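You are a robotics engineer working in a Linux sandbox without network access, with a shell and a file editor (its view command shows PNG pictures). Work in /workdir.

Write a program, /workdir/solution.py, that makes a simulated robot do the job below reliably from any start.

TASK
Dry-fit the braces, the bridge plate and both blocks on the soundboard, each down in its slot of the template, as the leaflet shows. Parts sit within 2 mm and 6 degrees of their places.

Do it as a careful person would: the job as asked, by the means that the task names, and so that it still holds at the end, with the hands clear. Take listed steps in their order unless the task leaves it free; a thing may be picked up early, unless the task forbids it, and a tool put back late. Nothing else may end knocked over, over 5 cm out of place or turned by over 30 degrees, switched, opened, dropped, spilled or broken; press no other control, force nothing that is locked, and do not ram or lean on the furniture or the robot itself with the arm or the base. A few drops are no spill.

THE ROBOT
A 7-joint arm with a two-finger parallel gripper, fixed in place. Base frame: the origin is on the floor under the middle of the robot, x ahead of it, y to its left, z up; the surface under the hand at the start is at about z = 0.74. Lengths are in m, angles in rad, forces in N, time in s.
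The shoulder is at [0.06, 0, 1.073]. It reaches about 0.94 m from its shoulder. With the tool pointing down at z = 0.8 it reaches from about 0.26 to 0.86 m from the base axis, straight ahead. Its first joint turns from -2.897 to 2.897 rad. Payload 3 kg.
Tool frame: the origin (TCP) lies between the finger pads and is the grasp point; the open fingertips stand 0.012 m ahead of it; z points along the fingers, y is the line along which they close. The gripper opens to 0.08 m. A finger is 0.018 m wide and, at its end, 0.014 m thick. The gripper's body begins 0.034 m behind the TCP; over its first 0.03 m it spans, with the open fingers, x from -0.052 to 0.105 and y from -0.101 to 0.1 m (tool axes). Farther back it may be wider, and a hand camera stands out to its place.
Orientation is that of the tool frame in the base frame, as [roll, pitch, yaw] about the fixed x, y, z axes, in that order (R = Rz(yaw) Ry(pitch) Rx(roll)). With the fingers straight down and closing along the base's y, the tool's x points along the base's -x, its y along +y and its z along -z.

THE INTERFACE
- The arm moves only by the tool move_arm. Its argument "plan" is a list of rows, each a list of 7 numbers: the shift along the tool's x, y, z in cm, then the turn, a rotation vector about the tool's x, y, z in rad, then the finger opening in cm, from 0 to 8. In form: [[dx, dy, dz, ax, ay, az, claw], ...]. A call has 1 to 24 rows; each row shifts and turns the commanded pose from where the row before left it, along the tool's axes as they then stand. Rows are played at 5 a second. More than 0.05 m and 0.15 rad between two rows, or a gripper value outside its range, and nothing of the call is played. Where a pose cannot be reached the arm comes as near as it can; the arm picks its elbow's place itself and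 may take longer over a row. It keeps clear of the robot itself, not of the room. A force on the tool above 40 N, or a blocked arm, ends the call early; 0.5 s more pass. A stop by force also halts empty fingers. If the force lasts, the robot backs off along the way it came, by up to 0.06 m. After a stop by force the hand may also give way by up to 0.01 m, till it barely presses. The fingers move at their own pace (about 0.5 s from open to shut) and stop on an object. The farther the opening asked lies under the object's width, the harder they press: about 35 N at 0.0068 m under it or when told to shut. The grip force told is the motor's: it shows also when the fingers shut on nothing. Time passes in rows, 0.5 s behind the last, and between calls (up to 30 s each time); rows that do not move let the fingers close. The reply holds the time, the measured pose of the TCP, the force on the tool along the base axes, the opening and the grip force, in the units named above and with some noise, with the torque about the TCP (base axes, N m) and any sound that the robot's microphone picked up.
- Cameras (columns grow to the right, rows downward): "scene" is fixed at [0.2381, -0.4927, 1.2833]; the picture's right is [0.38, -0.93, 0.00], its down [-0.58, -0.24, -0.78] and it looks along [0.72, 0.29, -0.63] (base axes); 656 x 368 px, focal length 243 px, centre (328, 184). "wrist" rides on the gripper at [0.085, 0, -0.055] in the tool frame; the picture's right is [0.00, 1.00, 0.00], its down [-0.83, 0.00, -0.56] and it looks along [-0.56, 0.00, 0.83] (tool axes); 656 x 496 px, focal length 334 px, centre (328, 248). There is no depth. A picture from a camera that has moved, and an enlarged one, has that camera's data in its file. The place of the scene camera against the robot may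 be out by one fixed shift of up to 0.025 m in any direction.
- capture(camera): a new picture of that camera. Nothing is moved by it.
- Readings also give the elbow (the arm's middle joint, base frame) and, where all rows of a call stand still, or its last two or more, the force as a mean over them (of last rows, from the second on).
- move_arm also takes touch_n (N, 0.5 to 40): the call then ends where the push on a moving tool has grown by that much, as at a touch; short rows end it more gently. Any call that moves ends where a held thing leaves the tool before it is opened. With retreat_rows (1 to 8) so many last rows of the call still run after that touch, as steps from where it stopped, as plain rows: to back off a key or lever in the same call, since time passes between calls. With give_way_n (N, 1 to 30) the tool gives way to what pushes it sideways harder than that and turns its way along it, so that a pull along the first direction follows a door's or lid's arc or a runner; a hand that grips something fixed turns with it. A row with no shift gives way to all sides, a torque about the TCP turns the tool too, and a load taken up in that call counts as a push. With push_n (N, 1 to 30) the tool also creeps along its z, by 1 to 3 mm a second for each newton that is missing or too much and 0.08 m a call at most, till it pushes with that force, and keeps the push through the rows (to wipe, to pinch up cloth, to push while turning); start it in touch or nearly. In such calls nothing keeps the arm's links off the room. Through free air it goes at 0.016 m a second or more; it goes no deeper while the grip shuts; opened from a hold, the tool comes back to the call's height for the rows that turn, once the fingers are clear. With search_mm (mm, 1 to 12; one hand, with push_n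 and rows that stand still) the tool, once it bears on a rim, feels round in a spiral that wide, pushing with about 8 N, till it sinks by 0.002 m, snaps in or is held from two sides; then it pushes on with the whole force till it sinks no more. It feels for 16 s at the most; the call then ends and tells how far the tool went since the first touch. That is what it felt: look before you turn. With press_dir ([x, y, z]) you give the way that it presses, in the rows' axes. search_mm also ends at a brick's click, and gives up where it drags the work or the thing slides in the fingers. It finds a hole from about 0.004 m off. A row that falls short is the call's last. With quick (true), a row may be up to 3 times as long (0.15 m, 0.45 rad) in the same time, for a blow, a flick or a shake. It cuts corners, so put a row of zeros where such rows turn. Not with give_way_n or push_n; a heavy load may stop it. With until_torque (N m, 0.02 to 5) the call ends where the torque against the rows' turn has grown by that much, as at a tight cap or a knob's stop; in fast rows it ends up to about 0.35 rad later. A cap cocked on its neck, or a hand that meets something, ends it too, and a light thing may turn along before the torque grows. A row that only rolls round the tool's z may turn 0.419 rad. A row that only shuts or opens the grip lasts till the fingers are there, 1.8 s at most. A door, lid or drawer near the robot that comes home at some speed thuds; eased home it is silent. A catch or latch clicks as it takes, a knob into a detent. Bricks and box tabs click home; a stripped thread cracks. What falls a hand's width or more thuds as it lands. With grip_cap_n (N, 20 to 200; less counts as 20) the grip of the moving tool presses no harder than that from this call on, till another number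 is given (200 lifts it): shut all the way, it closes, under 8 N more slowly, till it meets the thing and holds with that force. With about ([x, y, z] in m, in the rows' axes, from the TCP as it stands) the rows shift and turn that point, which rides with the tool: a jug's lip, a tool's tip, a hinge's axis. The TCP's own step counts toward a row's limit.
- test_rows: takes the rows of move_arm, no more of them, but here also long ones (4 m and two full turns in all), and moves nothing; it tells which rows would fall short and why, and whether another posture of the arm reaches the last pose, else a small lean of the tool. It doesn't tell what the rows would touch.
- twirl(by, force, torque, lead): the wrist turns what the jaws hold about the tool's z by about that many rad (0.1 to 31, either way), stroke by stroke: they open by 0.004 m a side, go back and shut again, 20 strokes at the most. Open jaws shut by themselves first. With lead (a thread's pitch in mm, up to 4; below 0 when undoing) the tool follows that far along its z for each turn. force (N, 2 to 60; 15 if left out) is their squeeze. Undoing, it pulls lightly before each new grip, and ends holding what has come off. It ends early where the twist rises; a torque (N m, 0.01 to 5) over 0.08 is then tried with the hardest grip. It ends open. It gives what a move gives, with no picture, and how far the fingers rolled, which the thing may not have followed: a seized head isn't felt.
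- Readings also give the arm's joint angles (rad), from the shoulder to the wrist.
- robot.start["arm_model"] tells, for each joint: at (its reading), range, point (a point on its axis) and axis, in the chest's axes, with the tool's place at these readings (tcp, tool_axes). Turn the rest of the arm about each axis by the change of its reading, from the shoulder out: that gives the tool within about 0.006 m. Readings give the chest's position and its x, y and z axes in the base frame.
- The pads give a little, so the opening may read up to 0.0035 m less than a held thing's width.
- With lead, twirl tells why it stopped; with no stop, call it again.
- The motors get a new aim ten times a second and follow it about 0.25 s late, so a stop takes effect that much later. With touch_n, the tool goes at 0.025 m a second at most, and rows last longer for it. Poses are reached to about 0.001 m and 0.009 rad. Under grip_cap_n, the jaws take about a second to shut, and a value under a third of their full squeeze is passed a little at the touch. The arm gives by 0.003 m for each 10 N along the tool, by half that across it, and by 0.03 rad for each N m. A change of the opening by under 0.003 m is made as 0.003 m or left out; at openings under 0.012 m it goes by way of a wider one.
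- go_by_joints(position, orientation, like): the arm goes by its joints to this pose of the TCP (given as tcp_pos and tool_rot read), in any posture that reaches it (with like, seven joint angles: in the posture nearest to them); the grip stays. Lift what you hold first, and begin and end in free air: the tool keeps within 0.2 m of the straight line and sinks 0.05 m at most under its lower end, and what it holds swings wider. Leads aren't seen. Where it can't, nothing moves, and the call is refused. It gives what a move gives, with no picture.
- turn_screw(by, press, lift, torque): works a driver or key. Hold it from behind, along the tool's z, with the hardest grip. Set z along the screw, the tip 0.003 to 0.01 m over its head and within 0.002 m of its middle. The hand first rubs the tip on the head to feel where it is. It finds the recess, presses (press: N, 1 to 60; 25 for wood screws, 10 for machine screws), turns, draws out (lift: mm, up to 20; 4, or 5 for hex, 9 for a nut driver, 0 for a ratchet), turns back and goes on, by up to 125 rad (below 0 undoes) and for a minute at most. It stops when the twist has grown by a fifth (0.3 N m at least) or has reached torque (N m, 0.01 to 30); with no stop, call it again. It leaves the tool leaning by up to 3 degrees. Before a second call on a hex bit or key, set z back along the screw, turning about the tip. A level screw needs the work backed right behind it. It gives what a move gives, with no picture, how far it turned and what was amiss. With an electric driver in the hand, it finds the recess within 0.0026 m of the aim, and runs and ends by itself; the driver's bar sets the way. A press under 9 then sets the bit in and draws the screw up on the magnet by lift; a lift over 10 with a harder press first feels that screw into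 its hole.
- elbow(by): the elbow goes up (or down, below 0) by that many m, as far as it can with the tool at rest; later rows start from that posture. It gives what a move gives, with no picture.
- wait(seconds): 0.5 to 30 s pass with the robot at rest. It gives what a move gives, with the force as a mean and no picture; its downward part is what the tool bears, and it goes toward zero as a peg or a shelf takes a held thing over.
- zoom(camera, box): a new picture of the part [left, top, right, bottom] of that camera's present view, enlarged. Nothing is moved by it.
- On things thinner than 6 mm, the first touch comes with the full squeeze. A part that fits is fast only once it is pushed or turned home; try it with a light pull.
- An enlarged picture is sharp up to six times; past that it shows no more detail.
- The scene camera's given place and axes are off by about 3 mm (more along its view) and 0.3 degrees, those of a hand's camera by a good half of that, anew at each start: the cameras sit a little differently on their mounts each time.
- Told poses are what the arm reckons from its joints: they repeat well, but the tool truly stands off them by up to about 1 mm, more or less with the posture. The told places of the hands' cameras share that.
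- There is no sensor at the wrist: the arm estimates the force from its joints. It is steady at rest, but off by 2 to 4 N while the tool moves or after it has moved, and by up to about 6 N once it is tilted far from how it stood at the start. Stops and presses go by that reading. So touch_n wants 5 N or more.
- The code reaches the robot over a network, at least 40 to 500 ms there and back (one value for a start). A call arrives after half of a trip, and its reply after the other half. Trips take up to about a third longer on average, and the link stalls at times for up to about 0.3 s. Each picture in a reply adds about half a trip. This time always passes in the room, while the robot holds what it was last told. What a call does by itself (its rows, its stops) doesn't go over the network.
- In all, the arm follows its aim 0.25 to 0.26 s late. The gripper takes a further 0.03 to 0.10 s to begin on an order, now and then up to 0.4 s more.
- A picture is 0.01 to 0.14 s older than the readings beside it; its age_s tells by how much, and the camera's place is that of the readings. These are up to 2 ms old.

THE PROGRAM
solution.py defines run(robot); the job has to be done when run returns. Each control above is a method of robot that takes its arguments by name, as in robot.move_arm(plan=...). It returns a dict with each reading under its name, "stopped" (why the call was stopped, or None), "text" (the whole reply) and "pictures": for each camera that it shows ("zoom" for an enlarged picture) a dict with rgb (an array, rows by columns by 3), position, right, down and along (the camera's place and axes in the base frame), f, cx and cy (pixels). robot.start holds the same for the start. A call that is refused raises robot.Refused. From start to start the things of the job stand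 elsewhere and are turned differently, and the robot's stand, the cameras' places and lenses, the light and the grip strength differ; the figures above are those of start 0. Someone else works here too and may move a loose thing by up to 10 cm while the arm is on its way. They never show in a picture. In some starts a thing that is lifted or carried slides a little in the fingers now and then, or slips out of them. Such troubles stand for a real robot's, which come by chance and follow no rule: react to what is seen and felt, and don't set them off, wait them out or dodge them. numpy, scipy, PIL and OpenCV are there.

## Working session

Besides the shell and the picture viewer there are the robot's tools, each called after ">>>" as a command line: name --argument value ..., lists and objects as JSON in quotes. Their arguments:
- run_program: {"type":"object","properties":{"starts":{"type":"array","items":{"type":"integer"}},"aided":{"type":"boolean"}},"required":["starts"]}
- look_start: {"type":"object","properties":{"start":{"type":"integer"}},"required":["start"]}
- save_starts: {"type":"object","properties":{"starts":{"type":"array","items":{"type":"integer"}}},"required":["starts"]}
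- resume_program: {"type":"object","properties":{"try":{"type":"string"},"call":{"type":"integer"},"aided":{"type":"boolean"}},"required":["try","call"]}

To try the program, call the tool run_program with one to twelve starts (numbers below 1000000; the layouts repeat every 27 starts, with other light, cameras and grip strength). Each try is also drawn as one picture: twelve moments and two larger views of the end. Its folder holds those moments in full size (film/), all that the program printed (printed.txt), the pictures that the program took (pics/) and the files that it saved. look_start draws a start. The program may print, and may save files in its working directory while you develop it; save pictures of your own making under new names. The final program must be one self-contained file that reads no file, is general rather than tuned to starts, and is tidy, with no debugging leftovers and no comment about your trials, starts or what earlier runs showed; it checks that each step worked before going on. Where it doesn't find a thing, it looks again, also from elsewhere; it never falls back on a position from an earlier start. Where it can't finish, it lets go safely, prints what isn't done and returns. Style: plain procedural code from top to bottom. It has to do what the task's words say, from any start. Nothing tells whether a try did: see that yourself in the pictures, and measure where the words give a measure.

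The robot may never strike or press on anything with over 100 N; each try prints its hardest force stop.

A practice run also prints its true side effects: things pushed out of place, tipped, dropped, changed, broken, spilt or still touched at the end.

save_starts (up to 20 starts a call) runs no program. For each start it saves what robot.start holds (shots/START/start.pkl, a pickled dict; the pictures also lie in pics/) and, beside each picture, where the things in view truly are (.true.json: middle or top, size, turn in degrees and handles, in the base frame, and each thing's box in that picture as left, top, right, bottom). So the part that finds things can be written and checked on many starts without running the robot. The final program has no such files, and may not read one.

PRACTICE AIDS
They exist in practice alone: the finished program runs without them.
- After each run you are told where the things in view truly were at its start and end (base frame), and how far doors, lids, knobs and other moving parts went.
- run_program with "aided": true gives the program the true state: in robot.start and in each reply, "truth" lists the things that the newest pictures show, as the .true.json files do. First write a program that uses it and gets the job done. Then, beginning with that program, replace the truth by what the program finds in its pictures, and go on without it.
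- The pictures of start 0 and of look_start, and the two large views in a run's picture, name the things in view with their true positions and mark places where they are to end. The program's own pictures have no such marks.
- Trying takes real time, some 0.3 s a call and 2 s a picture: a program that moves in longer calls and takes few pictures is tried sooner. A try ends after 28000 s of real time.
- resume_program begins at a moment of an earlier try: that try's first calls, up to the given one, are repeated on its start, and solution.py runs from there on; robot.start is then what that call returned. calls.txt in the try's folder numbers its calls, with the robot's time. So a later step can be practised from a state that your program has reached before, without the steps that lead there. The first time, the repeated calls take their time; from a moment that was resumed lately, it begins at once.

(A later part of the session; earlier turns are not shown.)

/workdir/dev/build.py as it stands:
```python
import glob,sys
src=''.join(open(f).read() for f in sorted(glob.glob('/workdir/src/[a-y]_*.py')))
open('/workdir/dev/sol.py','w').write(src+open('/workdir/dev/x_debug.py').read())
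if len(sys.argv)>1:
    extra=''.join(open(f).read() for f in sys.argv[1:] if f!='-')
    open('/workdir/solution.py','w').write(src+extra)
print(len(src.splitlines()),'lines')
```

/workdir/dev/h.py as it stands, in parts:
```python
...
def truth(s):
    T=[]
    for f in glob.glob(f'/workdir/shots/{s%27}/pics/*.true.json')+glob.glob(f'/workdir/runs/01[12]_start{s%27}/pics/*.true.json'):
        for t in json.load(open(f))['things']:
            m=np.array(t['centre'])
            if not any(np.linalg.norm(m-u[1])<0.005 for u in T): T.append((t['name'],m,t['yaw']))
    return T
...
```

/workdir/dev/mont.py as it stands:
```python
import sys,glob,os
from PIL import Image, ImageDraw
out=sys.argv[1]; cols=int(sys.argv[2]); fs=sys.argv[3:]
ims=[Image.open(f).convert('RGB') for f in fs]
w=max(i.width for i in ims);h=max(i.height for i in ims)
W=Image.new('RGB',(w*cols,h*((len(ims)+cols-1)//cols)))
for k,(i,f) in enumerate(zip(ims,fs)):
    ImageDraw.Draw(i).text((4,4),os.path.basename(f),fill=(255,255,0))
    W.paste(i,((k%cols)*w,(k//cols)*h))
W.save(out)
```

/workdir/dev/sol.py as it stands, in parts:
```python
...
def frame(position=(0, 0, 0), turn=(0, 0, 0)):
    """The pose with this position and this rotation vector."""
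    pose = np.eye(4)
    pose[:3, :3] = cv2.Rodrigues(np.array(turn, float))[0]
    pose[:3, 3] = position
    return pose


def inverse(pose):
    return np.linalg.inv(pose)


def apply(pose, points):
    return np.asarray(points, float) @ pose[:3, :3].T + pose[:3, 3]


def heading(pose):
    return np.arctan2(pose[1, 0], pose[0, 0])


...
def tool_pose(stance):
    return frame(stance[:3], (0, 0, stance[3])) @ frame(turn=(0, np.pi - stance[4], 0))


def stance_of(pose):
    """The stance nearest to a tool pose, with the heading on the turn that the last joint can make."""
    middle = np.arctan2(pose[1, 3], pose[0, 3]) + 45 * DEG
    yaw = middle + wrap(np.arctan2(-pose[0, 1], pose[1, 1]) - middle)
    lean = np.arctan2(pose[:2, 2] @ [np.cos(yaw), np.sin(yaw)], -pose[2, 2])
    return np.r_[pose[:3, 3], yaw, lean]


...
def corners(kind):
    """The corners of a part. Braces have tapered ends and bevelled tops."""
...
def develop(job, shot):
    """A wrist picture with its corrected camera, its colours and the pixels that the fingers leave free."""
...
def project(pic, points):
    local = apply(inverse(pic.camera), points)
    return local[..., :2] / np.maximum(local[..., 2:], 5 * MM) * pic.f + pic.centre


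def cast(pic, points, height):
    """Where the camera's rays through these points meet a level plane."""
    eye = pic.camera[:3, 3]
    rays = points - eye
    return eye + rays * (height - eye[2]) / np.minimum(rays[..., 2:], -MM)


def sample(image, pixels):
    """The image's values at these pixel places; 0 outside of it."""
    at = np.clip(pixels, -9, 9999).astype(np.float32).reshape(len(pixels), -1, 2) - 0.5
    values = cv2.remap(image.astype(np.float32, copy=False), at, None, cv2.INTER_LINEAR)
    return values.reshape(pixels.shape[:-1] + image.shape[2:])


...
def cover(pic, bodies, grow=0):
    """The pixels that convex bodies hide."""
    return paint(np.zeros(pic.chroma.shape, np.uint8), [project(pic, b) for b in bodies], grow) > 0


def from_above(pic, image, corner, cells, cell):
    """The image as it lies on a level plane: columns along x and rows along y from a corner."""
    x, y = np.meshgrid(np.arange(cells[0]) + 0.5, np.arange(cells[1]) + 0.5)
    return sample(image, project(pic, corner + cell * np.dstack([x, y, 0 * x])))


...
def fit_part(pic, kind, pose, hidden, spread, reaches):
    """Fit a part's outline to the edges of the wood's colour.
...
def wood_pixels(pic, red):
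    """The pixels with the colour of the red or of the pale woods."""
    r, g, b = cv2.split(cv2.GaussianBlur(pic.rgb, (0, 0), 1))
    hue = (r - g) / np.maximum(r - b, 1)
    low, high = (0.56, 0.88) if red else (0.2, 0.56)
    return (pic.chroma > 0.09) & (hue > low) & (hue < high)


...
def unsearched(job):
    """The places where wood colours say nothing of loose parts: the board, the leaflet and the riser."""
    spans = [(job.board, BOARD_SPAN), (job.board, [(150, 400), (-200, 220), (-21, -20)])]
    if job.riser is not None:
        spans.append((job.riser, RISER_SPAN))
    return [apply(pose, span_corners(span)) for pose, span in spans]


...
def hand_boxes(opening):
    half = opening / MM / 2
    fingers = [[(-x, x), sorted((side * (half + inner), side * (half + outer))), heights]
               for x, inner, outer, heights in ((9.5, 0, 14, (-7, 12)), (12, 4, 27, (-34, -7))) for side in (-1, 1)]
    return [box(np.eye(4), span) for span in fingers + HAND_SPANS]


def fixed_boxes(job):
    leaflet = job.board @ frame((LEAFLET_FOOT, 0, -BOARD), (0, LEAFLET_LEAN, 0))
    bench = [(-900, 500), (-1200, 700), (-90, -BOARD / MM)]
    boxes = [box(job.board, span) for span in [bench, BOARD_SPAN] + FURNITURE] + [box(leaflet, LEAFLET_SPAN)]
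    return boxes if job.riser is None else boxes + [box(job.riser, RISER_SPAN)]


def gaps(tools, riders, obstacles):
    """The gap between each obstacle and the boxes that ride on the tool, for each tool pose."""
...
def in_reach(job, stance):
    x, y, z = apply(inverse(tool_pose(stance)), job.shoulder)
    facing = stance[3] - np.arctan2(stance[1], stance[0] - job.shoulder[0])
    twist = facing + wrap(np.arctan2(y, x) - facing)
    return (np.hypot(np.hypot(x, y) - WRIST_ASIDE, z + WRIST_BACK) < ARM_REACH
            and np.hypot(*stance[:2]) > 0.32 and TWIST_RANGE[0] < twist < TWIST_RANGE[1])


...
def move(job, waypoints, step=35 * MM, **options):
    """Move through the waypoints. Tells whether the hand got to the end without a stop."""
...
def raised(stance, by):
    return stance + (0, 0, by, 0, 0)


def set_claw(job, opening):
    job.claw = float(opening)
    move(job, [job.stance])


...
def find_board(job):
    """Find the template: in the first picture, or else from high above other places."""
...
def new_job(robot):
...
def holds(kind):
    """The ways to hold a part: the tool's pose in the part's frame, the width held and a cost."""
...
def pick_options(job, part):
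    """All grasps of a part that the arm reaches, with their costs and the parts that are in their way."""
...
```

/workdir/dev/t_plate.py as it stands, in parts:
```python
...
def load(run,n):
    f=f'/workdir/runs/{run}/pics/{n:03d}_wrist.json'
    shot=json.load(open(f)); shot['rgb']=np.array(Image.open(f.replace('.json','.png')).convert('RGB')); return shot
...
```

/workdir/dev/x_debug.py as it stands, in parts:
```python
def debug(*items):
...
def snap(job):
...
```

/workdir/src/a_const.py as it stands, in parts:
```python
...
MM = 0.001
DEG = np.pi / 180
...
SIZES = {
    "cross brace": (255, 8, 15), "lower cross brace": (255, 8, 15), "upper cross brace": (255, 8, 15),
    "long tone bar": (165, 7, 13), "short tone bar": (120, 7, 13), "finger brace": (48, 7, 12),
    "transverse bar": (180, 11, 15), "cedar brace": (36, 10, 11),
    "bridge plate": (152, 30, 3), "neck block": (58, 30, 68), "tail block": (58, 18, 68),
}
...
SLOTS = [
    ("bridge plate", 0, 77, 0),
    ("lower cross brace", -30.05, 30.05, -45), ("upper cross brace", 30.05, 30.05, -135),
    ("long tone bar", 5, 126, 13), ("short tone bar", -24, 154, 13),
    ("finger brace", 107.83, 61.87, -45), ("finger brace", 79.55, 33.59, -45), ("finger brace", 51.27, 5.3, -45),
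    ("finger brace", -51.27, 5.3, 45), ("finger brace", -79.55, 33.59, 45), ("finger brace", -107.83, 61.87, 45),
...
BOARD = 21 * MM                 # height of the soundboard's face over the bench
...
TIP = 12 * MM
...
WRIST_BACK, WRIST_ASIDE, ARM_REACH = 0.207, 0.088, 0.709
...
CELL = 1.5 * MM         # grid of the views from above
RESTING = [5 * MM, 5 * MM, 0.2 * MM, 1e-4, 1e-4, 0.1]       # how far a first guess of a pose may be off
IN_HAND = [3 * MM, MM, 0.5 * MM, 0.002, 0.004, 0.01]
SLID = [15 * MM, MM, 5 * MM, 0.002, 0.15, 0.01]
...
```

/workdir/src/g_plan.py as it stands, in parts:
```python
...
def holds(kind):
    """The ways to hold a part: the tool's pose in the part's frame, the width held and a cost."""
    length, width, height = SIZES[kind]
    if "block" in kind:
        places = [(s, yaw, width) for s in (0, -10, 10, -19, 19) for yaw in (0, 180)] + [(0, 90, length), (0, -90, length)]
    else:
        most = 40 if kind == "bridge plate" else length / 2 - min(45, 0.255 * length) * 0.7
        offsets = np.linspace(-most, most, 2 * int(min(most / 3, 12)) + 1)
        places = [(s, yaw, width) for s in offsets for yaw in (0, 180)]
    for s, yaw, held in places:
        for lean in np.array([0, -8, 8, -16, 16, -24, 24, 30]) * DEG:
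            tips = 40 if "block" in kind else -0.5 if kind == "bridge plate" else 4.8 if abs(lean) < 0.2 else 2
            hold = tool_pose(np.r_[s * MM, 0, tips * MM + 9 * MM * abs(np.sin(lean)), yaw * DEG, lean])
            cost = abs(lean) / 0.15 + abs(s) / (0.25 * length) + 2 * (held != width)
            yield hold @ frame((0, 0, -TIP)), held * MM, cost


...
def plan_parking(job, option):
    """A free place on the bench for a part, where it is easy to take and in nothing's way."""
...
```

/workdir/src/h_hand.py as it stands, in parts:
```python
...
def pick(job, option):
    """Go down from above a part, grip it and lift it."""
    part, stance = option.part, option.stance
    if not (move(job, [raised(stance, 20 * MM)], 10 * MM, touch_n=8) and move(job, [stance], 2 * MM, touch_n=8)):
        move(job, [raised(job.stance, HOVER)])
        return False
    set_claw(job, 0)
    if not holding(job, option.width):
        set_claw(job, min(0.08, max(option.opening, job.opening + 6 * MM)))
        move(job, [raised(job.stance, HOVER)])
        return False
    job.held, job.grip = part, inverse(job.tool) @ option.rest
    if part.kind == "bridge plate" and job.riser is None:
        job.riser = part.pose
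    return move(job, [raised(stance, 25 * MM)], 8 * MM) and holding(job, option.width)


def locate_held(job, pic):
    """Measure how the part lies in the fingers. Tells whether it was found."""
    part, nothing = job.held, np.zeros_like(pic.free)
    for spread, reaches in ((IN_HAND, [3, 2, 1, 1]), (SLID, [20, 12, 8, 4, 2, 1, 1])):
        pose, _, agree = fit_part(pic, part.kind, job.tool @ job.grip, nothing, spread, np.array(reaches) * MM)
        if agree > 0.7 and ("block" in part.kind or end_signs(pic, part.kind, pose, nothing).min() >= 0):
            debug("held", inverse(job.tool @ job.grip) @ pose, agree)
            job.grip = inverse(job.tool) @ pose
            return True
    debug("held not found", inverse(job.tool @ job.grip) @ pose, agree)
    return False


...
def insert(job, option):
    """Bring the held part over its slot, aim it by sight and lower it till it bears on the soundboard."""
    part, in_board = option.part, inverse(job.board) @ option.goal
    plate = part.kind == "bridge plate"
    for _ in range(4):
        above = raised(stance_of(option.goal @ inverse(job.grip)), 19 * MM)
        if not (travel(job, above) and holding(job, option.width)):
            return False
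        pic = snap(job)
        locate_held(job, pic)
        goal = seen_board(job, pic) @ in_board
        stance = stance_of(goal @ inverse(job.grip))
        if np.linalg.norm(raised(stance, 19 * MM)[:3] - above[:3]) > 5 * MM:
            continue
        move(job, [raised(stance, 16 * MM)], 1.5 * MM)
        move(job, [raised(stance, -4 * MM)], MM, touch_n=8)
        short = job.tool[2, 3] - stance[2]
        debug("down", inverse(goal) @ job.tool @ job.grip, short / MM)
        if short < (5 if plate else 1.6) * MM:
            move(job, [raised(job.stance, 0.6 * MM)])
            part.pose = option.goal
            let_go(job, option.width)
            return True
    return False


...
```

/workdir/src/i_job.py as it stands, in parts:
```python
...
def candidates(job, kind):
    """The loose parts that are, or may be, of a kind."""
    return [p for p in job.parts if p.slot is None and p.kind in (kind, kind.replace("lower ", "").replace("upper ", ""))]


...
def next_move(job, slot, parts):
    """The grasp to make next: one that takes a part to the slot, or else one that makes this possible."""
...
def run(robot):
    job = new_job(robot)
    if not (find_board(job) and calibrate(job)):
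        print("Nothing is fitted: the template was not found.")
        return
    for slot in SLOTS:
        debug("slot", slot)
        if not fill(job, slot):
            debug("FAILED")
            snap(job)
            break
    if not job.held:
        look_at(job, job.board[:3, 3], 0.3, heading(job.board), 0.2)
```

```bash
cd /workdir && python3 dev/build.py && cat > dev/t_lay.py <<'E'
from h import *
out={}
for s in range(27):
    st=pickle.load(open(f'/workdir/shots/{s}/start.pkl','rb'))
    job=new_job(SimpleNamespace(start=st))
    assert find_board(job)
    job.board[2,3]=0.761
    pic=develop(job,st['pictures']['wrist'])
    around = np.array([(x, y, -BOARD) for x in np.arange(-0.35, 0.15, 0.01) for y in np.arange(-0.5, 0.5, 0.01) if x < -0.19 or abs(y) > 0.28])
    px=project(pic,apply(job.board,around)); bench=sample(pic.rgb,px)[sample(pic.free,px)>0.99]
    job.white = np.float32(1 / np.median(bench / (np.mean(bench, 1, keepdims=True) + 1e-3), 0))
    pic=develop(job,st['pictures']['wrist'])
    # brute-force plate search with the fit alone
    T=truth(s); names=[t[0] for t in T]
    res={}
    for kind,red in (('bridge plate',False),('tail block',True)):
        if kind in names: continue
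        known=[apply(frame((*t[1][:2],0.74),(0,0,(t[2]+90*('block' in t[0] or 'plate' in t[0]))*DEG)),corners(t[0])) for t in T if t[0] in SIZES]
        hidden=cover(pic,known+unsearched(job),3)
        corner, cells = apply(job.board, (0, 0, -BOARD)) - (0.38, 0.55, 0), (int(0.72 / CELL), int(0.4 / CELL))
        seen = from_above(pic, pic.free & ~hidden, corner, cells, CELL) > 0.99
        wood = seen & (from_above(pic, wood_pixels(pic, red), corner, cells, CELL) > 0.5)
        wood[:,:int(0.36/CELL)]=False
        count, labels = cv2.connectedComponents(cv2.dilate(np.uint8(wood), np.ones((3, 3))))
        if count<2: continue
        lab=1+np.argmax(np.bincount(labels[wood],minlength=count)[1:]); blob=wood&(labels==lab)
        c=corner+CELL*np.r_[np.argwhere(blob)[:,::-1].mean(0),0]
        best=(0,None,0)
        for dx in (-0.02,0,0.02,0.04):
          for yaw in np.arange(-30,31,15)*DEG:
            for flip in ((0,np.pi) if not red else (0,)):
                z=0.753 if not red else 0.74
                p0=cast(pic,c,z+(0.03 if red else 0))
                p,sh,ag=fit_part(pic,kind,frame((p0[0]+dx,p0[1],z),(0,0,yaw+flip)),hidden,[0.02,0.02,1e-4,1e-4,1e-4,0.3],[0.012,0.008,0.004,0.002])
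                if ag*sh>best[0]: best=(ag*sh,p,ag)
        if best[1] is not None: res[kind]=best
    P=[(t[0],frame((*t[1][:2],0.753 if 'plate' in t[0] else 0.74),(0,0,(t[2]+90*('block' in t[0] or 'plate' in t[0]))*DEG))) for t in T if t[0] in SIZES]
    P+=[(k,b[1]) for k,b in res.items()]
    out[s]=(job.board,P)
    B=inverse(job.board)
    print(s,len(P),*[f"{k[:5]} {apply(B,p[:3,3])[:2]*1000} {heading(B@p)/DEG:.0f} q={res[k][2] if k in res else 9:.2f}" for k,p in P if k in('bridge plate','tail block')],'board',job.board[:2,3]*1000,round(heading(job.board)/DEG,1))
pickle.dump(out,open('layouts.pkl','wb'))
E
cd dev && python3 t_lay.py
```

```text
1012 lines
0 18 bridg [  96.7 -408.7] 14 q=0.95 tail  [  86.7 -326.9] -27 q=1.00 board [664.4 -84.3] 0.1
1 18 bridg [ 155.5 -388.5] -7 q=0.96 tail  [ 300.1 -190.1] 12 q=0.11 board [665.2  17.3] 0.2
2 18 bridg [ 326.4 -195.7] -153 q=0.14 tail  [ 259.1 -228.6] -46 q=0.08 board [666.2  13.3] -0.1
3 17 tail  [  79.4 -326.6] -24 q=1.00 board [663.6 -85.5] -0.1
4 18 bridg [ 100.8 -405.1] -3 q=0.97 tail  [  53.7 -308.7] -26 q=0.96 board [665.8 -81.8] 0.2
5 18 bridg [ 101.2 -379.6] -1 q=1.00 tail  [  66.7 -310.1] 2 q=1.00 board [664.5 -87.6] -0.2
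6 16 tail  [  94.4 -331.7] 6 q=9.00 bridg [ 111.6 -402.7] 4 q=9.00 board [664.6 -87. ] -0.2
7 18 bridg [ 141.4 -385.3] 164 q=0.55 tail  [ 116.  -330.3] -12 q=0.78 board [665.6 -82.7] 0.2
8 18 bridg [  99.8 -381.6] 11 q=0.75 tail  [  76.2 -318.7] -28 q=0.79 board [667.7 -86. ] -0.0
9 17 tail  [ 113.6 -323.3] 2 q=9.00 bridg [  97.7 -371.1] -5 q=0.91 board [666.2 -84.7] 0.0
10 16 board [664.1 -84.8] -0.0
11 18 bridg [  92.9 -377.9] -2 q=0.65 tail  [ 111.8 -329. ] 3 q=0.95 board [663.3 -82.6] 0.0
12 16 board [665.3 -86.2] -0.0
13 12 tail  [ 125.1 -327.9] 13 q=9.00 bridg [ 135.8 -392. ] 10 q=9.00 board [664.7 -87.6] 0.2
14 18 bridg [  99.8 -429.8] -1 q=0.94 tail  [ 133.8 -336.4] -21 q=0.97 board [665.4 -86.1] -0.1
15 16 board [666.3 -84.5] 0.1
16 18 bridg [  95.3 -398. ] -8 q=0.96 tail  [ 161.2 -321.3] -9 q=1.00 board [664.2 -84.4] 0.0
17 17 tail  [  82.1 -309.2] 12 q=1.00 board [667.9 -87.2] 0.1
18 16 board [662.8 -84.8] -0.2
19 15 tail  [ 174.5 -319.1] -32 q=9.00 bridg [  94.4 -392. ] -13 q=9.00 board [667.2 -84.1] 0.1
20 18 bridg [ 146.2 -377.4] 3 q=0.79 tail  [  92.3 -331.4] -4 q=0.81 board [665.8 -86.5] -0.0
21 18 bridg [ 132.3 -379.4] -19 q=0.49 tail  [ 222.4 -326.3] -15 q=0.54 board [665.7  13.2] -0.0
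22 16 board [666.2 -85.6] -0.1
23 18 bridg [ 166.6 -395. ] 23 q=0.37 tail  [ 147.1 -314. ] 18 q=1.00 board [664.4 -83.9] 0.1
24 17 tail  [ 164.5 -324.3] 28 q=0.86 board [667.5 -85.5] -0.2
25 18 bridg [  94.3 -389.8] -10 q=0.93 tail  [ 190.9 -285.9] -19 q=0.98 board [663.9 -83.8] -0.2
26 18 bridg [ 116.8 -405.3] 16 q=1.00 tail  [ 152.3 -336. ] -7 q=0.93 board [666. -86.] 0.0
```

```bash
cd /workdir && cat > solution.py <<'E'
import numpy as np
def show(r):
    print(r["t"], np.round(r["tcp_pos"],4), r["opening"], r["grip_force"], np.round(r["force"]), r["stopped"])
def run(robot):
    show(robot.start); print(robot.start["text"][:600])
    show(robot.move_arm(plan=[[0,0,0,0,0,0,0]]))
    show(robot.move_arm(plan=[[0,0,-0.6,0,0,0,0]]*4))
    robot.capture(camera="wrist")
    for k in range(4):
        r=robot.move_arm(plan=[[0,4,0,0,0,0.14,0],[0,0,0,0,0,-0.14,0],[0,-4,0,0,0,0,0],[0,0,-3,0,0,0,0],[0,0,3,0,0,0,0]]*2); show(r)
        if r["stopped"]: print(r["text"]); break
    robot.capture(camera="wrist")
E
```

```text
(no output)
```

>>> resume_program --try "014_start0" --call 35 --aided true

```text
start 0: the program ran to its end; ended at 85 s after 6 calls; force stops 1, the hardest at 40 N; side effects: none; picture: runs/016_start0/film.png
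truly, at the start (base frame, m): lower cross brace middle [0.686, 0.226, 0.748], turned -2.0 degrees; upper cross brace middle [0.714, 0.257, 0.747], turned 0.0 degrees; transverse bar middle [0.781, 0.196, 0.747], turned 1.0 degrees; long tone bar middle [0.578, 0.323, 0.746], turned 7.0 degrees; short tone bar middle [0.559, 0.387, 0.746], turned -23.0 degrees; finger brace middle [0.581, -0.326, 0.746], turned -5.0 degrees; finger brace middle [0.721, -0.358, 0.746], turned -16.0 degrees; finger brace middle [0.498, -0.336, 0.746], turned -3.0 degrees; finger brace middle [0.624, -0.375, 0.746], turned 30.0 degrees; finger brace middle [0.624, -0.481, 0.746], turned -17.0 degrees; finger brace middle [0.62, -0.442, 0.746], turned -11.0 degrees; cedar brace middle [0.501, -0.427, 0.745], turned -21.0 degrees; cedar brace middle [0.535, -0.465, 0.745], turned -22.0 degrees; cedar brace middle [0.52, -0.509, 0.745], turned 7.0 degrees; cedar brace middle [0.675, -0.554, 0.745], turned 10.0 degrees; neck block middle [0.823, -0.347, 0.774], turned -93.0 degrees
truly, at the end (base frame, m): lower cross brace middle [0.686, 0.226, 0.748], turned -2.0 degrees; long tone bar middle [0.578, 0.323, 0.746], turned 7.0 degrees; short tone bar middle [0.559, 0.387, 0.746], turned -23.0 degrees; finger brace middle [0.581, -0.326, 0.746], turned -5.0 degrees; finger brace middle [0.498, -0.336, 0.746], turned -3.0 degrees; cedar brace middle [0.501, -0.427, 0.745], turned -21.0 degrees; cedar brace middle [0.535, -0.465, 0.745], turned -22.0 degrees; cedar brace middle [0.52, -0.509, 0.745], turned 7.0 degrees; cedar brace middle [0.675, -0.554, 0.745], turned 10.0 degrees; neck block middle [0.823, -0.347, 0.774], turned -93.0 degrees; tail block middle [0.751, -0.411, 0.774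], turned -115.0 degrees; bridge plate middle [0.398, -0.487, 0.742], turned 1.0 degrees; red patch lead middle [0.564, -0.645, 0.743]; red plug middle [0.682, -0.61, 0.747], turned -90.0 degrees; red plug middle [0.682, -0.68, 0.747], turned -90.0 degrees; yellow patch lead middle [0.564, -0.795, 0.743]
77.3 [ 0.3954 -0.4849  0.7524] 0.0287 34.5 [ 0. -1.  0.] None
t: 77.3
tcp_pos: [0.3954, -0.4849, 0.7524]
tool_rot: [-3.141, 0.0, -1.569]
force: [0.2, -0.7, 0.1]
torque: [0.09, -0.1, 0.04]
opening: 0.0287
grip_force: 34.5
joint angles: [-0.466, 0.754, -0.471, 1.988, 0.641, 0.548, -2.96]
elbow: [0.2841, -0.1549, 1.2529]
joints allow a turn about the tool's z of: [5.236, -1.745]
chest position: [0.0, -0.0, 1.0731]
chest axes: [[1.0, 0.0, 0.0], [0.0, 1.0, 0.0], [0.0, 0.0, 1.0]]
stops so far: 1, the hardest at 40 N
78.1 [ 0.3955 -0.485   0.7524] 0.0287 35.3 [ 0. -1. -0.] None
79.5 [ 0.3954 -0.485   0.7763] 0.0287 35.2 [ 1. -1. -2.] None
82.4 [ 0.396  -0.4847  0.7769] 0.0287 35.0 [1. 1. 1.] None
84.9 [ 0.396  -0.4854  0.7765] 0.0 27.3 [ 0. -1.  0.] stopped in row 10: the held thing left the tool; the commanded pose is now the measured one
t: 84.9
tcp_pos: [0.396, -0.4854, 0.7765]
tool_rot: [-3.138, 0.0, -1.571]
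force: [0.3, -0.9, 0.0]
torque: [0.14, 0.08, 0.05]
opening: 0.0
grip_force: 27.3
joint angles: [-0.443, 0.703, -0.503, 2.009, 0.611, 0.581, -2.941]
elbow: [0.277, -0.1469, 1.267]
joints allow a turn about the tool's z of: [5.236, -1.745]
chest position: [0.0, -0.0, 1.0731]
chest axes: [[1.0, 0.0001, 0.0], [-0.0001, 1.0, 0.0], [0.0, 0.0, 1.0]]
stops so far: 1, the hardest at 40 N
stopped in row 10: the held thing left the tool; the commanded pose is now the measured one
```

```bash
cd /workdir && cat > solution.py <<'E'
import numpy as np
def show(r):
    print(r["t"], np.round(r["tcp_pos"],4), r["opening"], r["grip_force"], np.round(r["force"]), (r["stopped"] or "")[:70])
def run(robot):
    show(robot.start)
    show(robot.move_arm(plan=[[0,0,0.05,0,0,0,3.8]]*10,touch_n=5))
    show(robot.wait(seconds=0.5))
    show(robot.move_arm(plan=[[0,0,0,0,0,0,0]]))
    show(robot.move_arm(plan=[[0,0,-0.6,0,0,0,0]]*4))
    robot.zoom(camera="wrist",box=[230,310,430,460])
    for k in range(6):
        r=robot.move_arm(plan=[[0,4,0,0,0,0.14,0],[0,0,0,0,0,-0.14,0],[0,-4,0,0,0,0,0],[0,0,-3,0,0,0,0],[0,0,3,0,0,0,0]]*2); show(r)
        if r["stopped"]: break
    robot.zoom(camera="wrist",box=[230,310,430,460])
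E
ls runs/016_start0/pics
```

```text
050_wrist.json
050_wrist.png
054_wrist.json
054_wrist.png
```

>>> resume_program --try "014_start0" --call 34 --aided true

```text
start 0: the program ran to its end; ended at 87 s after 8 calls; force stops 1, the hardest at 40 N; side effects: none; picture: runs/017_start0/film.png
truly, at the start (base frame, m): lower cross brace middle [0.686, 0.226, 0.748], turned -2.0 degrees; upper cross brace middle [0.714, 0.257, 0.747], turned 0.0 degrees; transverse bar middle [0.781, 0.196, 0.747], turned 1.0 degrees; long tone bar middle [0.578, 0.323, 0.746], turned 7.0 degrees; short tone bar middle [0.559, 0.387, 0.746], turned -23.0 degrees; finger brace middle [0.581, -0.326, 0.746], turned -5.0 degrees; finger brace middle [0.721, -0.358, 0.746], turned -16.0 degrees; finger brace middle [0.498, -0.336, 0.746], turned -3.0 degrees; finger brace middle [0.624, -0.375, 0.746], turned 30.0 degrees; finger brace middle [0.624, -0.481, 0.746], turned -17.0 degrees; finger brace middle [0.62, -0.442, 0.746], turned -11.0 degrees; cedar brace middle [0.501, -0.427, 0.745], turned -21.0 degrees; cedar brace middle [0.535, -0.465, 0.745], turned -22.0 degrees; cedar brace middle [0.52, -0.509, 0.745], turned 7.0 degrees; cedar brace middle [0.675, -0.554, 0.745], turned 10.0 degrees; neck block middle [0.823, -0.347, 0.774], turned -93.0 degrees
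truly, at the end (base frame, m): lower cross brace middle [0.686, 0.226, 0.748], turned -2.0 degrees; long tone bar middle [0.578, 0.323, 0.746], turned 7.0 degrees; short tone bar middle [0.559, 0.387, 0.746], turned -23.0 degrees; finger brace middle [0.581, -0.326, 0.746], turned -5.0 degrees; finger brace middle [0.498, -0.336, 0.746], turned -3.0 degrees; cedar brace middle [0.501, -0.427, 0.745], turned -21.0 degrees; cedar brace middle [0.535, -0.465, 0.745], turned -22.0 degrees; cedar brace middle [0.52, -0.509, 0.745], turned 7.0 degrees; cedar brace middle [0.675, -0.554, 0.745], turned 10.0 degrees; neck block middle [0.823, -0.347, 0.774], turned -93.0 degrees; tail block middle [0.751, -0.411, 0.774], turned -115.0 degrees; bridge plate middle [0.399, -0.487, 0.742], turned 2.0 degrees; red patch lead middle [0.564, -0.645, 0.743]; red plug middle [0.682, -0.61, 0.747], turned -90.0 degrees; red plug middle [0.682, -0.68, 0.747], turned -90.0 degrees; yellow patch lead middle [0.564, -0.795, 0.743]
76.2 [ 0.3955 -0.485   0.7525] 0.0388 0.1 [ 0. -1.  1.] 
77.8 [ 0.3955 -0.4847  0.7525] 0.0388 0.0 [-0.  0.  1.] stopped in row 5: the force on the tool changed by as much as was aske
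79.0 [ 0.3955 -0.4849  0.7525] 0.0388 0.1 [-0. -0.  1.] 
80.0 [ 0.3955 -0.485   0.7525] 0.0287 34.9 [-0. -0.  1.] 
81.4 [ 0.3958 -0.4848  0.7764] 0.0287 34.9 [ 0. -0. -1.] 
84.2 [ 0.3954 -0.4855  0.7771] 0.0287 35.5 [ 0. -1.  1.] 
86.9 [ 0.3951 -0.485   0.7772] 0.0 26.7 [ 0. -0.  0.] stopped in row 10: the held thing left the tool; the commanded pose is
```

```bash
cd /workdir && ls runs/017_start0/pics && python3 dev/mont.py pics/m.png 2 runs/017_start0/pics/*zoom*.png && echo ok
```

```text
051_zoom.json
051_zoom.png
055_zoom.json
055_zoom.png
ok
```

View /workdir/pics/m.png

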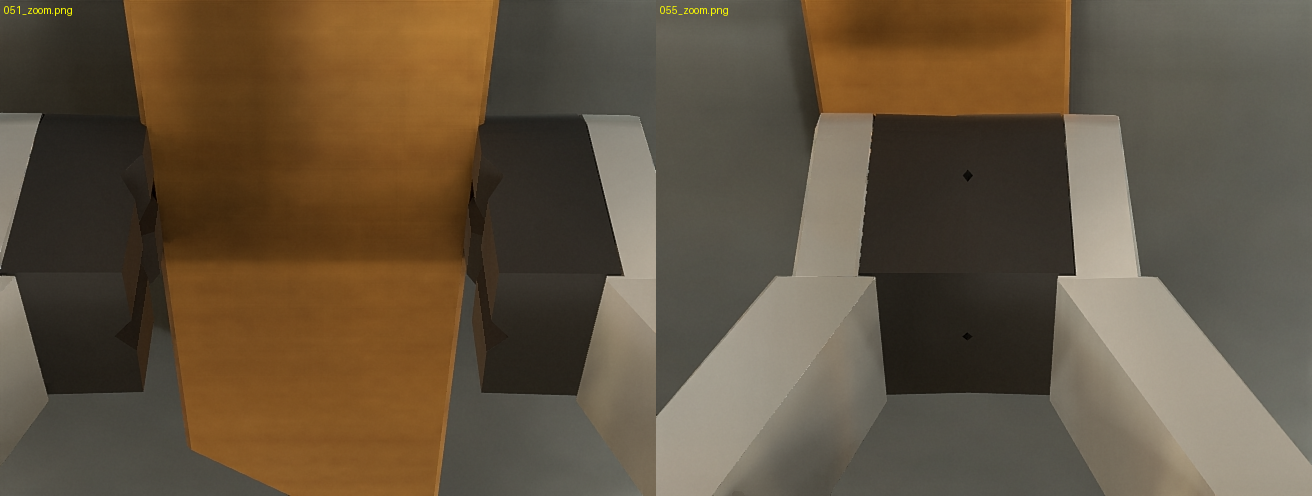

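```bash
cd /workdir && cat > solution.py <<'E'
import numpy as np
def show(r):
    print(r["t"], np.round(r["tcp_pos"],4), r["opening"], r["grip_force"], np.round(r["force"]), (r["stopped"] or "")[:70])
def run(robot):
    show(robot.move_arm(plan=[[0,0,0,0,0,0,0]]))
    show(robot.move_arm(plan=[[0,0,-0.6,0,0,0,0]]*4))
    show(robot.wait(seconds=20))
    for k in range(8):
        r=robot.move_arm(plan=[[0,1,0,0,0,0,0]]*6+[[0,-1,0,0,0,0,0]]*6); show(r)
        if r["stopped"]: break
        if k in (0,3): robot.zoom(camera="wrist",box=[230,310,430,460])
E
```

```text
(no output)
```

>>> resume_program --try "014_start0" --call 34 --aided true

```text
start 0: the program ran to its end; ended at 108 s after 7 calls; force stops 0; side effects: none; picture: runs/018_start0/film.png
truly, at the start (base frame, m): lower cross brace middle [0.686, 0.226, 0.748], turned -2.0 degrees; upper cross brace middle [0.714, 0.257, 0.747], turned 0.0 degrees; transverse bar middle [0.781, 0.196, 0.747], turned 1.0 degrees; long tone bar middle [0.578, 0.323, 0.746], turned 7.0 degrees; short tone bar middle [0.559, 0.387, 0.746], turned -23.0 degrees; finger brace middle [0.581, -0.326, 0.746], turned -5.0 degrees; finger brace middle [0.721, -0.358, 0.746], turned -16.0 degrees; finger brace middle [0.498, -0.336, 0.746], turned -3.0 degrees; finger brace middle [0.624, -0.375, 0.746], turned 30.0 degrees; finger brace middle [0.624, -0.481, 0.746], turned -17.0 degrees; finger brace middle [0.62, -0.442, 0.746], turned -11.0 degrees; cedar brace middle [0.501, -0.427, 0.745], turned -21.0 degrees; cedar brace middle [0.535, -0.465, 0.745], turned -22.0 degrees; cedar brace middle [0.52, -0.509, 0.745], turned 7.0 degrees; cedar brace middle [0.675, -0.554, 0.745], turned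 10.0 degrees; neck block middle [0.823, -0.347, 0.774], turned -93.0 degrees
truly, at the end (base frame, m): finger brace middle [0.581, -0.326, 0.746], turned -5.0 degrees; finger brace middle [0.721, -0.358, 0.746], turned -16.0 degrees; finger brace middle [0.498, -0.336, 0.746], turned -3.0 degrees; cedar brace middle [0.501, -0.427, 0.745], turned -21.0 degrees; cedar brace middle [0.675, -0.554, 0.745], turned 10.0 degrees; neck block middle [0.823, -0.347, 0.774], turned -93.0 degrees; tail block middle [0.751, -0.411, 0.774], turned -115.0 degrees; bridge plate middle [0.343, -0.486, 0.742], turned -1.0 degrees; red patch lead middle [0.564, -0.645, 0.743]; red plug middle [0.682, -0.61, 0.747], turned -90.0 degrees; red plug middle [0.682, -0.68, 0.747], turned -90.0 degrees; yellow patch lead middle [0.564, -0.795, 0.743]; plate rest middle [0.764, -0.495, 0.746], turned 14.0 degrees; yellow plug middle [0.682, -0.76, 0.747], turned -90.0 degrees
77.3 [ 0.3954 -0.4849  0.7524] 0.0287 35.3 [ 0. -1.  0.] 
78.7 [ 0.3953 -0.485   0.7762] 0.0287 35.2 [ 1. -1. -2.] 
99.3 [ 0.3952 -0.485   0.7762] 0.0287 35.0 [ 1. -1. -1.] 
102.3 [ 0.3949 -0.4849  0.7761] 0.0287 35.3 [ 0.  0. -0.] 
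105.6 [ 0.3956 -0.485   0.7764] 0.0287 34.9 [ 0. -0.  0.] 
107.8 [ 0.3616 -0.4856  0.7762] 0.0 26.9 [ 0. -1.  1.] stopped in row 9: the held thing left the tool; the commanded pose is
```

```bash
cd /workdir && ls runs/018_start0/pics && python3 dev/mont.py pics/m.png 2 runs/017_start0/pics/051_zoom.png runs/018_start0/pics/*zoom*.png && echo ok
```

```text
053_zoom.json
053_zoom.png
ok
```

View /workdir/pics/m.png

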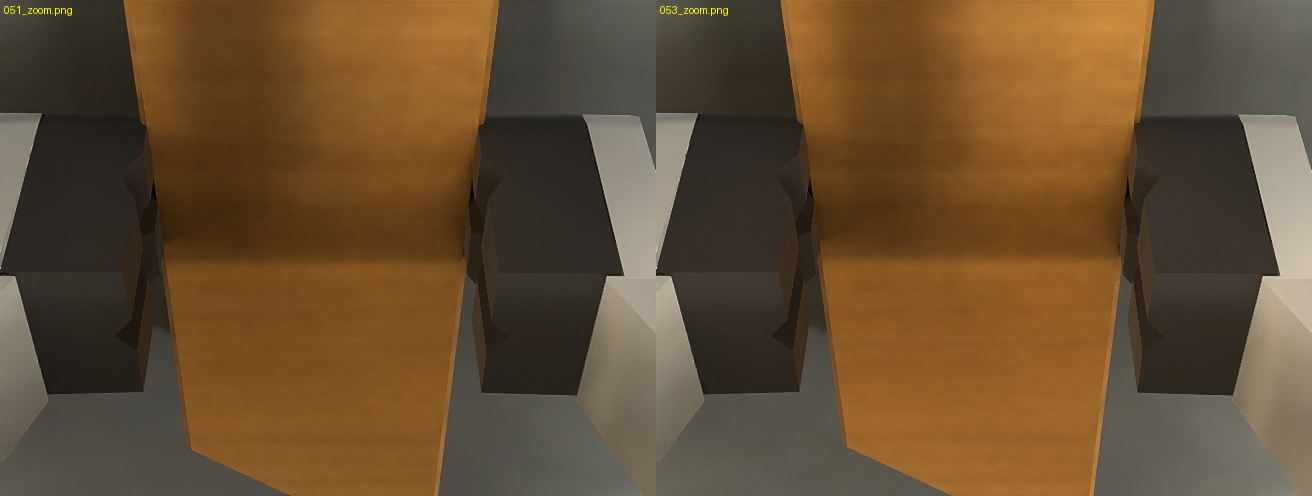

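```bash
cd /workdir && cat > solution.py <<'E'
import numpy as np
def show(r):
    print(r["t"], np.round(r["tcp_pos"],4), r["opening"], r["grip_force"], np.round(r["force"]), (r["stopped"] or "")[:70])
def run(robot):
    show(robot.start)
    for k in range(10):
        r=robot.move_arm(plan=[[0,4,0,0,0,0.14,0],[0,0,0,0,0,-0.14,0],[0,-4,0,0,0,0,0],[0,0,-3,0,0,0,0],[0,0,3,0,0,0,0]]*4)
        if r["stopped"]: break
    print(k); show(r)
E
```

```text
(no output)
```

>>> resume_program --try "015_start5" --call 47 --aided true

```text
start 5: the program ran to its end; ended at 165 s after 10 calls; force stops 0; side effects: br plate is still touched; picture: runs/019_start5/film.png
truly, at the start (base frame, m): lower cross brace middle [0.635, 0.203, 0.748], turned -9.0 degrees; upper cross brace middle [0.666, 0.256, 0.747], turned -2.0 degrees; transverse bar middle [0.705, 0.295, 0.747], turned 2.0 degrees; long tone bar middle [0.691, 0.332, 0.746], turned 3.0 degrees; short tone bar middle [0.683, 0.408, 0.746], turned -30.0 degrees; finger brace middle [0.475, -0.339, 0.746], turned 0.0 degrees; finger brace middle [0.698, -0.331, 0.746], turned 16.0 degrees; finger brace middle [0.585, -0.388, 0.746], turned 10.0 degrees; finger brace middle [0.578, -0.343, 0.746], turned -25.0 degrees; finger brace middle [0.532, -0.426, 0.746], turned -32.0 degrees; finger brace middle [0.664, -0.394, 0.746], turned 0.0 degrees; cedar brace middle [0.508, -0.367, 0.745], turned -11.0 degrees; cedar brace middle [0.607, -0.454, 0.745], turned 7.0 degrees; cedar brace middle [0.472, -0.494, 0.745], turned -10.0 degrees; cedar brace middle [0.605, -0.542, 0.745], turned -21.0 degrees; neck block middle [0.773, -0.336, 0.774], turned -97.0 degrees
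truly, at the end (base frame, m): lower cross brace middle [0.635, 0.203, 0.748], turned -9.0 degrees; upper cross brace middle [0.666, 0.256, 0.747], turned -2.0 degrees; transverse bar middle [0.705, 0.295, 0.747], turned 2.0 degrees; long tone bar middle [0.691, 0.332, 0.746], turned 3.0 degrees; short tone bar middle [0.683, 0.408, 0.746], turned -30.0 degrees; finger brace middle [0.475, -0.339, 0.746], turned 0.0 degrees; finger brace middle [0.698, -0.331, 0.746], turned 16.0 degrees; finger brace middle [0.585, -0.388, 0.746], turned 10.0 degrees; finger brace middle [0.578, -0.343, 0.746], turned -25.0 degrees; finger brace middle [0.532, -0.426, 0.746], turned -32.0 degrees; finger brace middle [0.664, -0.394, 0.746], turned 0.0 degrees; cedar brace middle [0.508, -0.367, 0.745], turned -11.0 degrees; cedar brace middle [0.607, -0.454, 0.745], turned 7.0 degrees; cedar brace middle [0.472, -0.494, 0.745], turned -10.0 degrees; cedar brace middle [0.605, -0.542, 0.745], turned -21.0 degrees; neck block middle [0.773, -0.336, 0.774], turned -97.0 degrees
116.4 [ 0.3932 -0.4834  0.7767] 0.0288 31.2 [-1. -1. -2.] 
9
164.9 [ 0.3937 -0.4836  0.7777] 0.0288 30.8 [ 0. -1. -0.]
```

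```bash
cd /workdir && python3 - <<'E'
p='src/g_plan.py'; s=open(p).read()
s=s.replace("most = 40 if kind","most = 42 if kind")
s=s.replace("np.array([0, -8, 8, -16, 16, -24, 24, 30]) * DEG","np.array([0, -8, 8, -16, 16, -24, 24, 30, -32, -40]) * DEG")
s=s.replace("""            tips = 40 if "block" in kind else -0.5 if kind == "bridge plate" else 4.8 if abs(lean) < 0.2 else 2
""","""            tips = 40 if "block" in kind else (4.8 if abs(lean) < 0.2 else 2) - 5 * (kind == "bridge plate")
""")
open(p,'w').write(s)
p='src/a_const.py'; s=open(p).read()
s=s.replace("IN_HAND = [3 * MM, MM, 0.5 * MM, 0.002, 0.004, 0.01]","IN_HAND = [3 * MM, MM, 0.02 * MM, 1e-4, 1e-4, 0.01]")
open(p,'w').write(s)
p='src/h_hand.py'; s=open(p).read()
s=s.replace("""    part, nothing = job.held, np.zeros_like(pic.free)
""","""    part, nothing = job.held, np.zeros_like(pic.free)
    pose, _, agree = fit_part(pic, part.kind, job.tool @ job.grip, nothing, SLID, np.array([3, 2, 1, 1]) * MM)
    debug("free", inverse(job.tool @ job.grip) @ pose, agree)
""")
s=s.replace("(5 if plate else 1.6)","(5 if plate else 1.8)")
s=s.replace("""    if not (move(job, [raised(stance, 20 * MM)], 10 * MM, touch_n=8) and move(job, [stance], 2 * MM, touch_n=8)):
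""","""    if move(job, [raised(stance, 20 * MM)], 10 * MM, touch_n=8):
        move(job, [stance], 2 * MM, touch_n=8)
    if job.tool[2, 3] > stance[2] + 3 * MM:
""")
open(p,'w').write(s)
p='src/i_job.py'; s=open(p).read()
s=s.replace("""            debug("FAILED")
            snap(job)
            break
""","""            debug("FAILED")
            snap(job)
            if job.held:
                part, job.held = job.held, None
                set_claw(job, min(0.08, job.opening + 8 * MM))
                move(job, [raised(job.stance, 60 * MM)])
                job.parts = [p for p in job.parts if p is not part]
                set_claw(job, 0.08)
                snap(job)
                break
""")
open(p,'w').write(s)
E
python3 dev/build.py dev/x_debug.py && cat > dev/t_plan.py <<'E'
from h import *
L=pickle.load(open('layouts.pkl','rb'))
for s,(board,P) in L.items():
    if s in (1,2,21,23,7,11) or not any(k=='bridge plate' for k,p in P): continue
    job=SimpleNamespace(board=board,parts=[SimpleNamespace(kind=k,pose=p,slot=None,seen=None) for k,p in P],held=None,riser=None,shoulder=np.array([0.06,0,1.073]))
    out=[]
    for _ in range(4):
        o=next_move(job,SLOTS[0],candidates(job,'bridge plate'))
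        if o is None: out.append('NONE'); break
        st=stance_of(o.hold)
        out.append(f"{o.part.kind[:6]} s={o.hold[0,3]*1000:.0f} yaw={o.stance[3]/DEG:.0f} lean={o.stance[4]/DEG:.0f} c={o.cost:.1f} {'fit' if o.goal is not None else 'park'}")
        if o.goal is not None: break
        pl=plan_parking(job,o)
        if pl is None: out.append('NOPARK'); break
        if o.part.kind=='bridge plate': job.riser=o.part.pose
        o.part.pose=pl; out[-1]+=f" {pl[:2,3]*1000}"
    print(s,' | '.join(out))
E
cd dev && python3 t_plan.py
```

```text
1023 lines
0 bridge s=-46 yaw=-166 lean=-40 c=35.7 park [ 395.4 -485. ] | bridge s=-0 yaw=90 lean=0 c=0.5 fit
4 NONE
5 tail b s=-0 yaw=2 lean=0 c=0.0 park [396.2 353.4] | bridge s=-44 yaw=-1 lean=8 c=2.0 fit
6 bridge s=-48 yaw=4 lean=30 c=37.5 park [ 393.7 -406.2] | bridge s=-0 yaw=-0 lean=0 c=0.0 fit
8 tail b s=-10 yaw=-28 lean=-0 c=0.7 park [ 427.4 -525.8] | bridge s=-38 yaw=11 lean=16 c=32.8 park [ 397.5 -445.8] | bridge s=-38 yaw=-0 lean=0 c=1.0 fit
9 neck b s=-10 yaw=-16 lean=0 c=0.7 park [545.9 395.2] | bridge s=-44 yaw=-5 lean=8 c=2.1 fit
13 NONE
14 bridge s=-40 yaw=-1 lean=24 c=33.7 park [ 454.3 -525.5] | bridge s=-0 yaw=-0 lean=0 c=0.0 fit
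16 bridge s=-44 yaw=-8 lean=8 c=2.1 fit
19 bridge s=-40 yaw=-13 lean=8 c=2.0 fit
20 NONE
25 neck b s=-0 yaw=5 lean=0 c=0.0 park [395.7 317.3] | bridge s=-33 yaw=-10 lean=8 c=1.8 fit
26 NONE
```

```bash
cd /workdir && cat > dev/t_plan2.py <<'E'
from h import *
L=pickle.load(open('layouts.pkl','rb'))
for s in (4,13,20,26):
    board,P=L[s]
    job=SimpleNamespace(board=board,parts=[SimpleNamespace(kind=k,pose=p,slot=None,seen=None) for k,p in P],held=None,riser=None,shoulder=np.array([0.06,0,1.073]))
    part=candidates(job,'bridge plate')[0]
    debug(s,part.pose)
    o=pick_options(job,part)
    for q in o[:3]:
        debug('  opt',q.hold,q.cost,[p.kind for p in q.blockers])
        for b in q.blockers:
            oo=pick_options(job,b); debug('     ',b.kind,b.pose,len(oo),[[p.kind for p in z.blockers] for z in oo[:4]])
    if not o:
        for hold,w,c in holds('bridge plate'):
            st=stance_of(part.pose@hold)
            if abs(hold[0,3])>0.040 and abs(st[4])>0.2 and st[0]<part.pose[0,3] and st[4]*np.cos(st[3])>0 and abs(abs(apply(hold,(0,0,TIP))[0])-0.042)<1e-4:
                x,y,z=apply(inverse(tool_pose(st)),job.shoulder)
                debug('   ',round(st[3]/DEG),round(st[4]/DEG),in_reach(job,st),round(np.hypot(np.hypot(x, y) - WRIST_ASIDE, z + WRIST_BACK),3),np.round(gaps([tool_pose(st)],hand_boxes(0.038)[2:],fixed_boxes(job))[0]*1000))
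E
cd dev && python3 t_plan2.py
```

```text
4 [768.2 -486.5 753.0 | -0.0 -0.0 -2.9]
  opt [-38.3 0.0 11.0 | 0.0 164.0 0.0] 2.78 ['cedar brace', 'tail block']
      cedar brace [726.0 -447.0 740.0 | 0.0 0.0 6.0] 159 [['bridge plate', 'tail block'], ['bridge plate', 'tail block'], ['bridge plate', 'tail block'], ['bridge plate', 'tail block']]
      tail block [720.7 -390.3 740.0 | -0.0 0.0 -25.9] 78 [[], [], [], []]
  opt [-41.8 0.0 11.0 | 0.0 164.0 0.0] 2.87 ['cedar brace', 'tail block']
      cedar brace [726.0 -447.0 740.0 | 0.0 0.0 6.0] 159 [['bridge plate', 'tail block'], ['bridge plate', 'tail block'], ['bridge plate', 'tail block'], ['bridge plate', 'tail block']]
      tail block [720.7 -390.3 740.0 | -0.0 0.0 -25.9] 78 [[], [], [], []]
  opt [-45.3 0.0 11.0 | 0.0 164.0 0.0] 2.97 ['cedar brace', 'tail block']
      cedar brace [726.0 -447.0 740.0 | 0.0 0.0 6.0] 159 [['bridge plate', 'tail block'], ['bridge plate', 'tail block'], ['bridge plate', 'tail block'], ['bridge plate', 'tail block']]
      tail block [720.7 -390.3 740.0 | -0.0 0.0 -25.9] 78 [[], [], [], []]
13 [802.0 -479.0 753.0 | 0.0 0.0 10.0]
    10 16 False 0.73 [ 27.  94. 914. 286.  19.  -5.  96.]
    10 24 False 0.72 [ 24.  97. 916. 296.  16.  -5. 103.]
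    10 30 False 0.71 [ 11.  97. 917. 304.  15.  -5. 106.]
    190 -16 False 0.73 [ 27.  94. 914. 228.  19.  -5.  71.]
    190 -24 False 0.72 [ 26.  97. 916. 242.  16.  -5.  74.]
    190 -32 False 0.71 [ 25.  97. 918. 257.  14.  -5.  91.]
    190 -40 False 0.70 [ 23.  97. 919. 273.  13.  -5. 110.]
20 [811.8 -464.0 753.0 | -0.0 -0.0 3.3]
  opt [-37.5 0.0 11.9 | 0.0 150.0 0.0] 4.32 ['cedar brace', 'neck block', 'tail block']
      cedar brace [754.0 -505.0 740.0 | 0.0 0.0 0.0] 40 [['bridge plate', 'tail block'], ['bridge plate', 'tail block'], ['bridge plate', 'tail block'], ['bridge plate', 'tail block']]
      neck block [793.0 -347.0 740.0 | 0.0 0.0 10.0] 18 [[], [], [], []]
      tail block [758.0 -417.9 740.0 | -0.0 0.0 -4.3] 25 [[], [], [], []]
  opt [-41.0 0.0 11.9 | 0.0 150.0 0.0] 4.41 ['cedar brace', 'neck block', 'tail block']
      cedar brace [754.0 -505.0 740.0 | 0.0 0.0 0.0] 40 [['bridge plate', 'tail block'], ['bridge plate', 'tail block'], ['bridge plate', 'tail block'], ['bridge plate', 'tail block']]
      neck block [793.0 -347.0 740.0 | 0.0 0.0 10.0] 18 [[], [], [], []]
      tail block [758.0 -417.9 740.0 | -0.0 0.0 -4.3] 25 [[], [], [], []]
  opt [-48.0 0.0 11.9 | 0.0 150.0 0.0] 5.63 ['cedar brace', 'tail block']
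      cedar brace [754.0 -505.0 740.0 | 0.0 0.0 0.0] 40 [['bridge plate', 'tail block'], ['bridge plate', 'tail block'], ['bridge plate', 'tail block'], ['bridge plate', 'tail block']]
      tail block [758.0 -417.9 740.0 | -0.0 0.0 -4.3] 25 [[], [], [], []]
26 [783.0 -491.3 753.0 | -0.0 -0.0 15.6]
    16 16 False 0.73 [ 27. 106. 933. 303.  20. -20. 123.]
    16 24 False 0.72 [ 24. 113. 936. 313.  19. -20. 131.]
    16 30 False 0.72 [ 11. 116. 938. 320.  18. -19. 133.]
    -164 -16 False 0.73 [ 27. 106. 933. 246.  20. -20.  81.]
    -164 -24 False 0.72 [ 26. 113. 936. 259.  19. -20.  99.]
    -164 -32 False 0.71 [ 25. 117. 938. 274.  18. -18. 118.]
    -164 -40 True 0.71 [ 23. 119. 941. 290.  17. -11. 137.]
```

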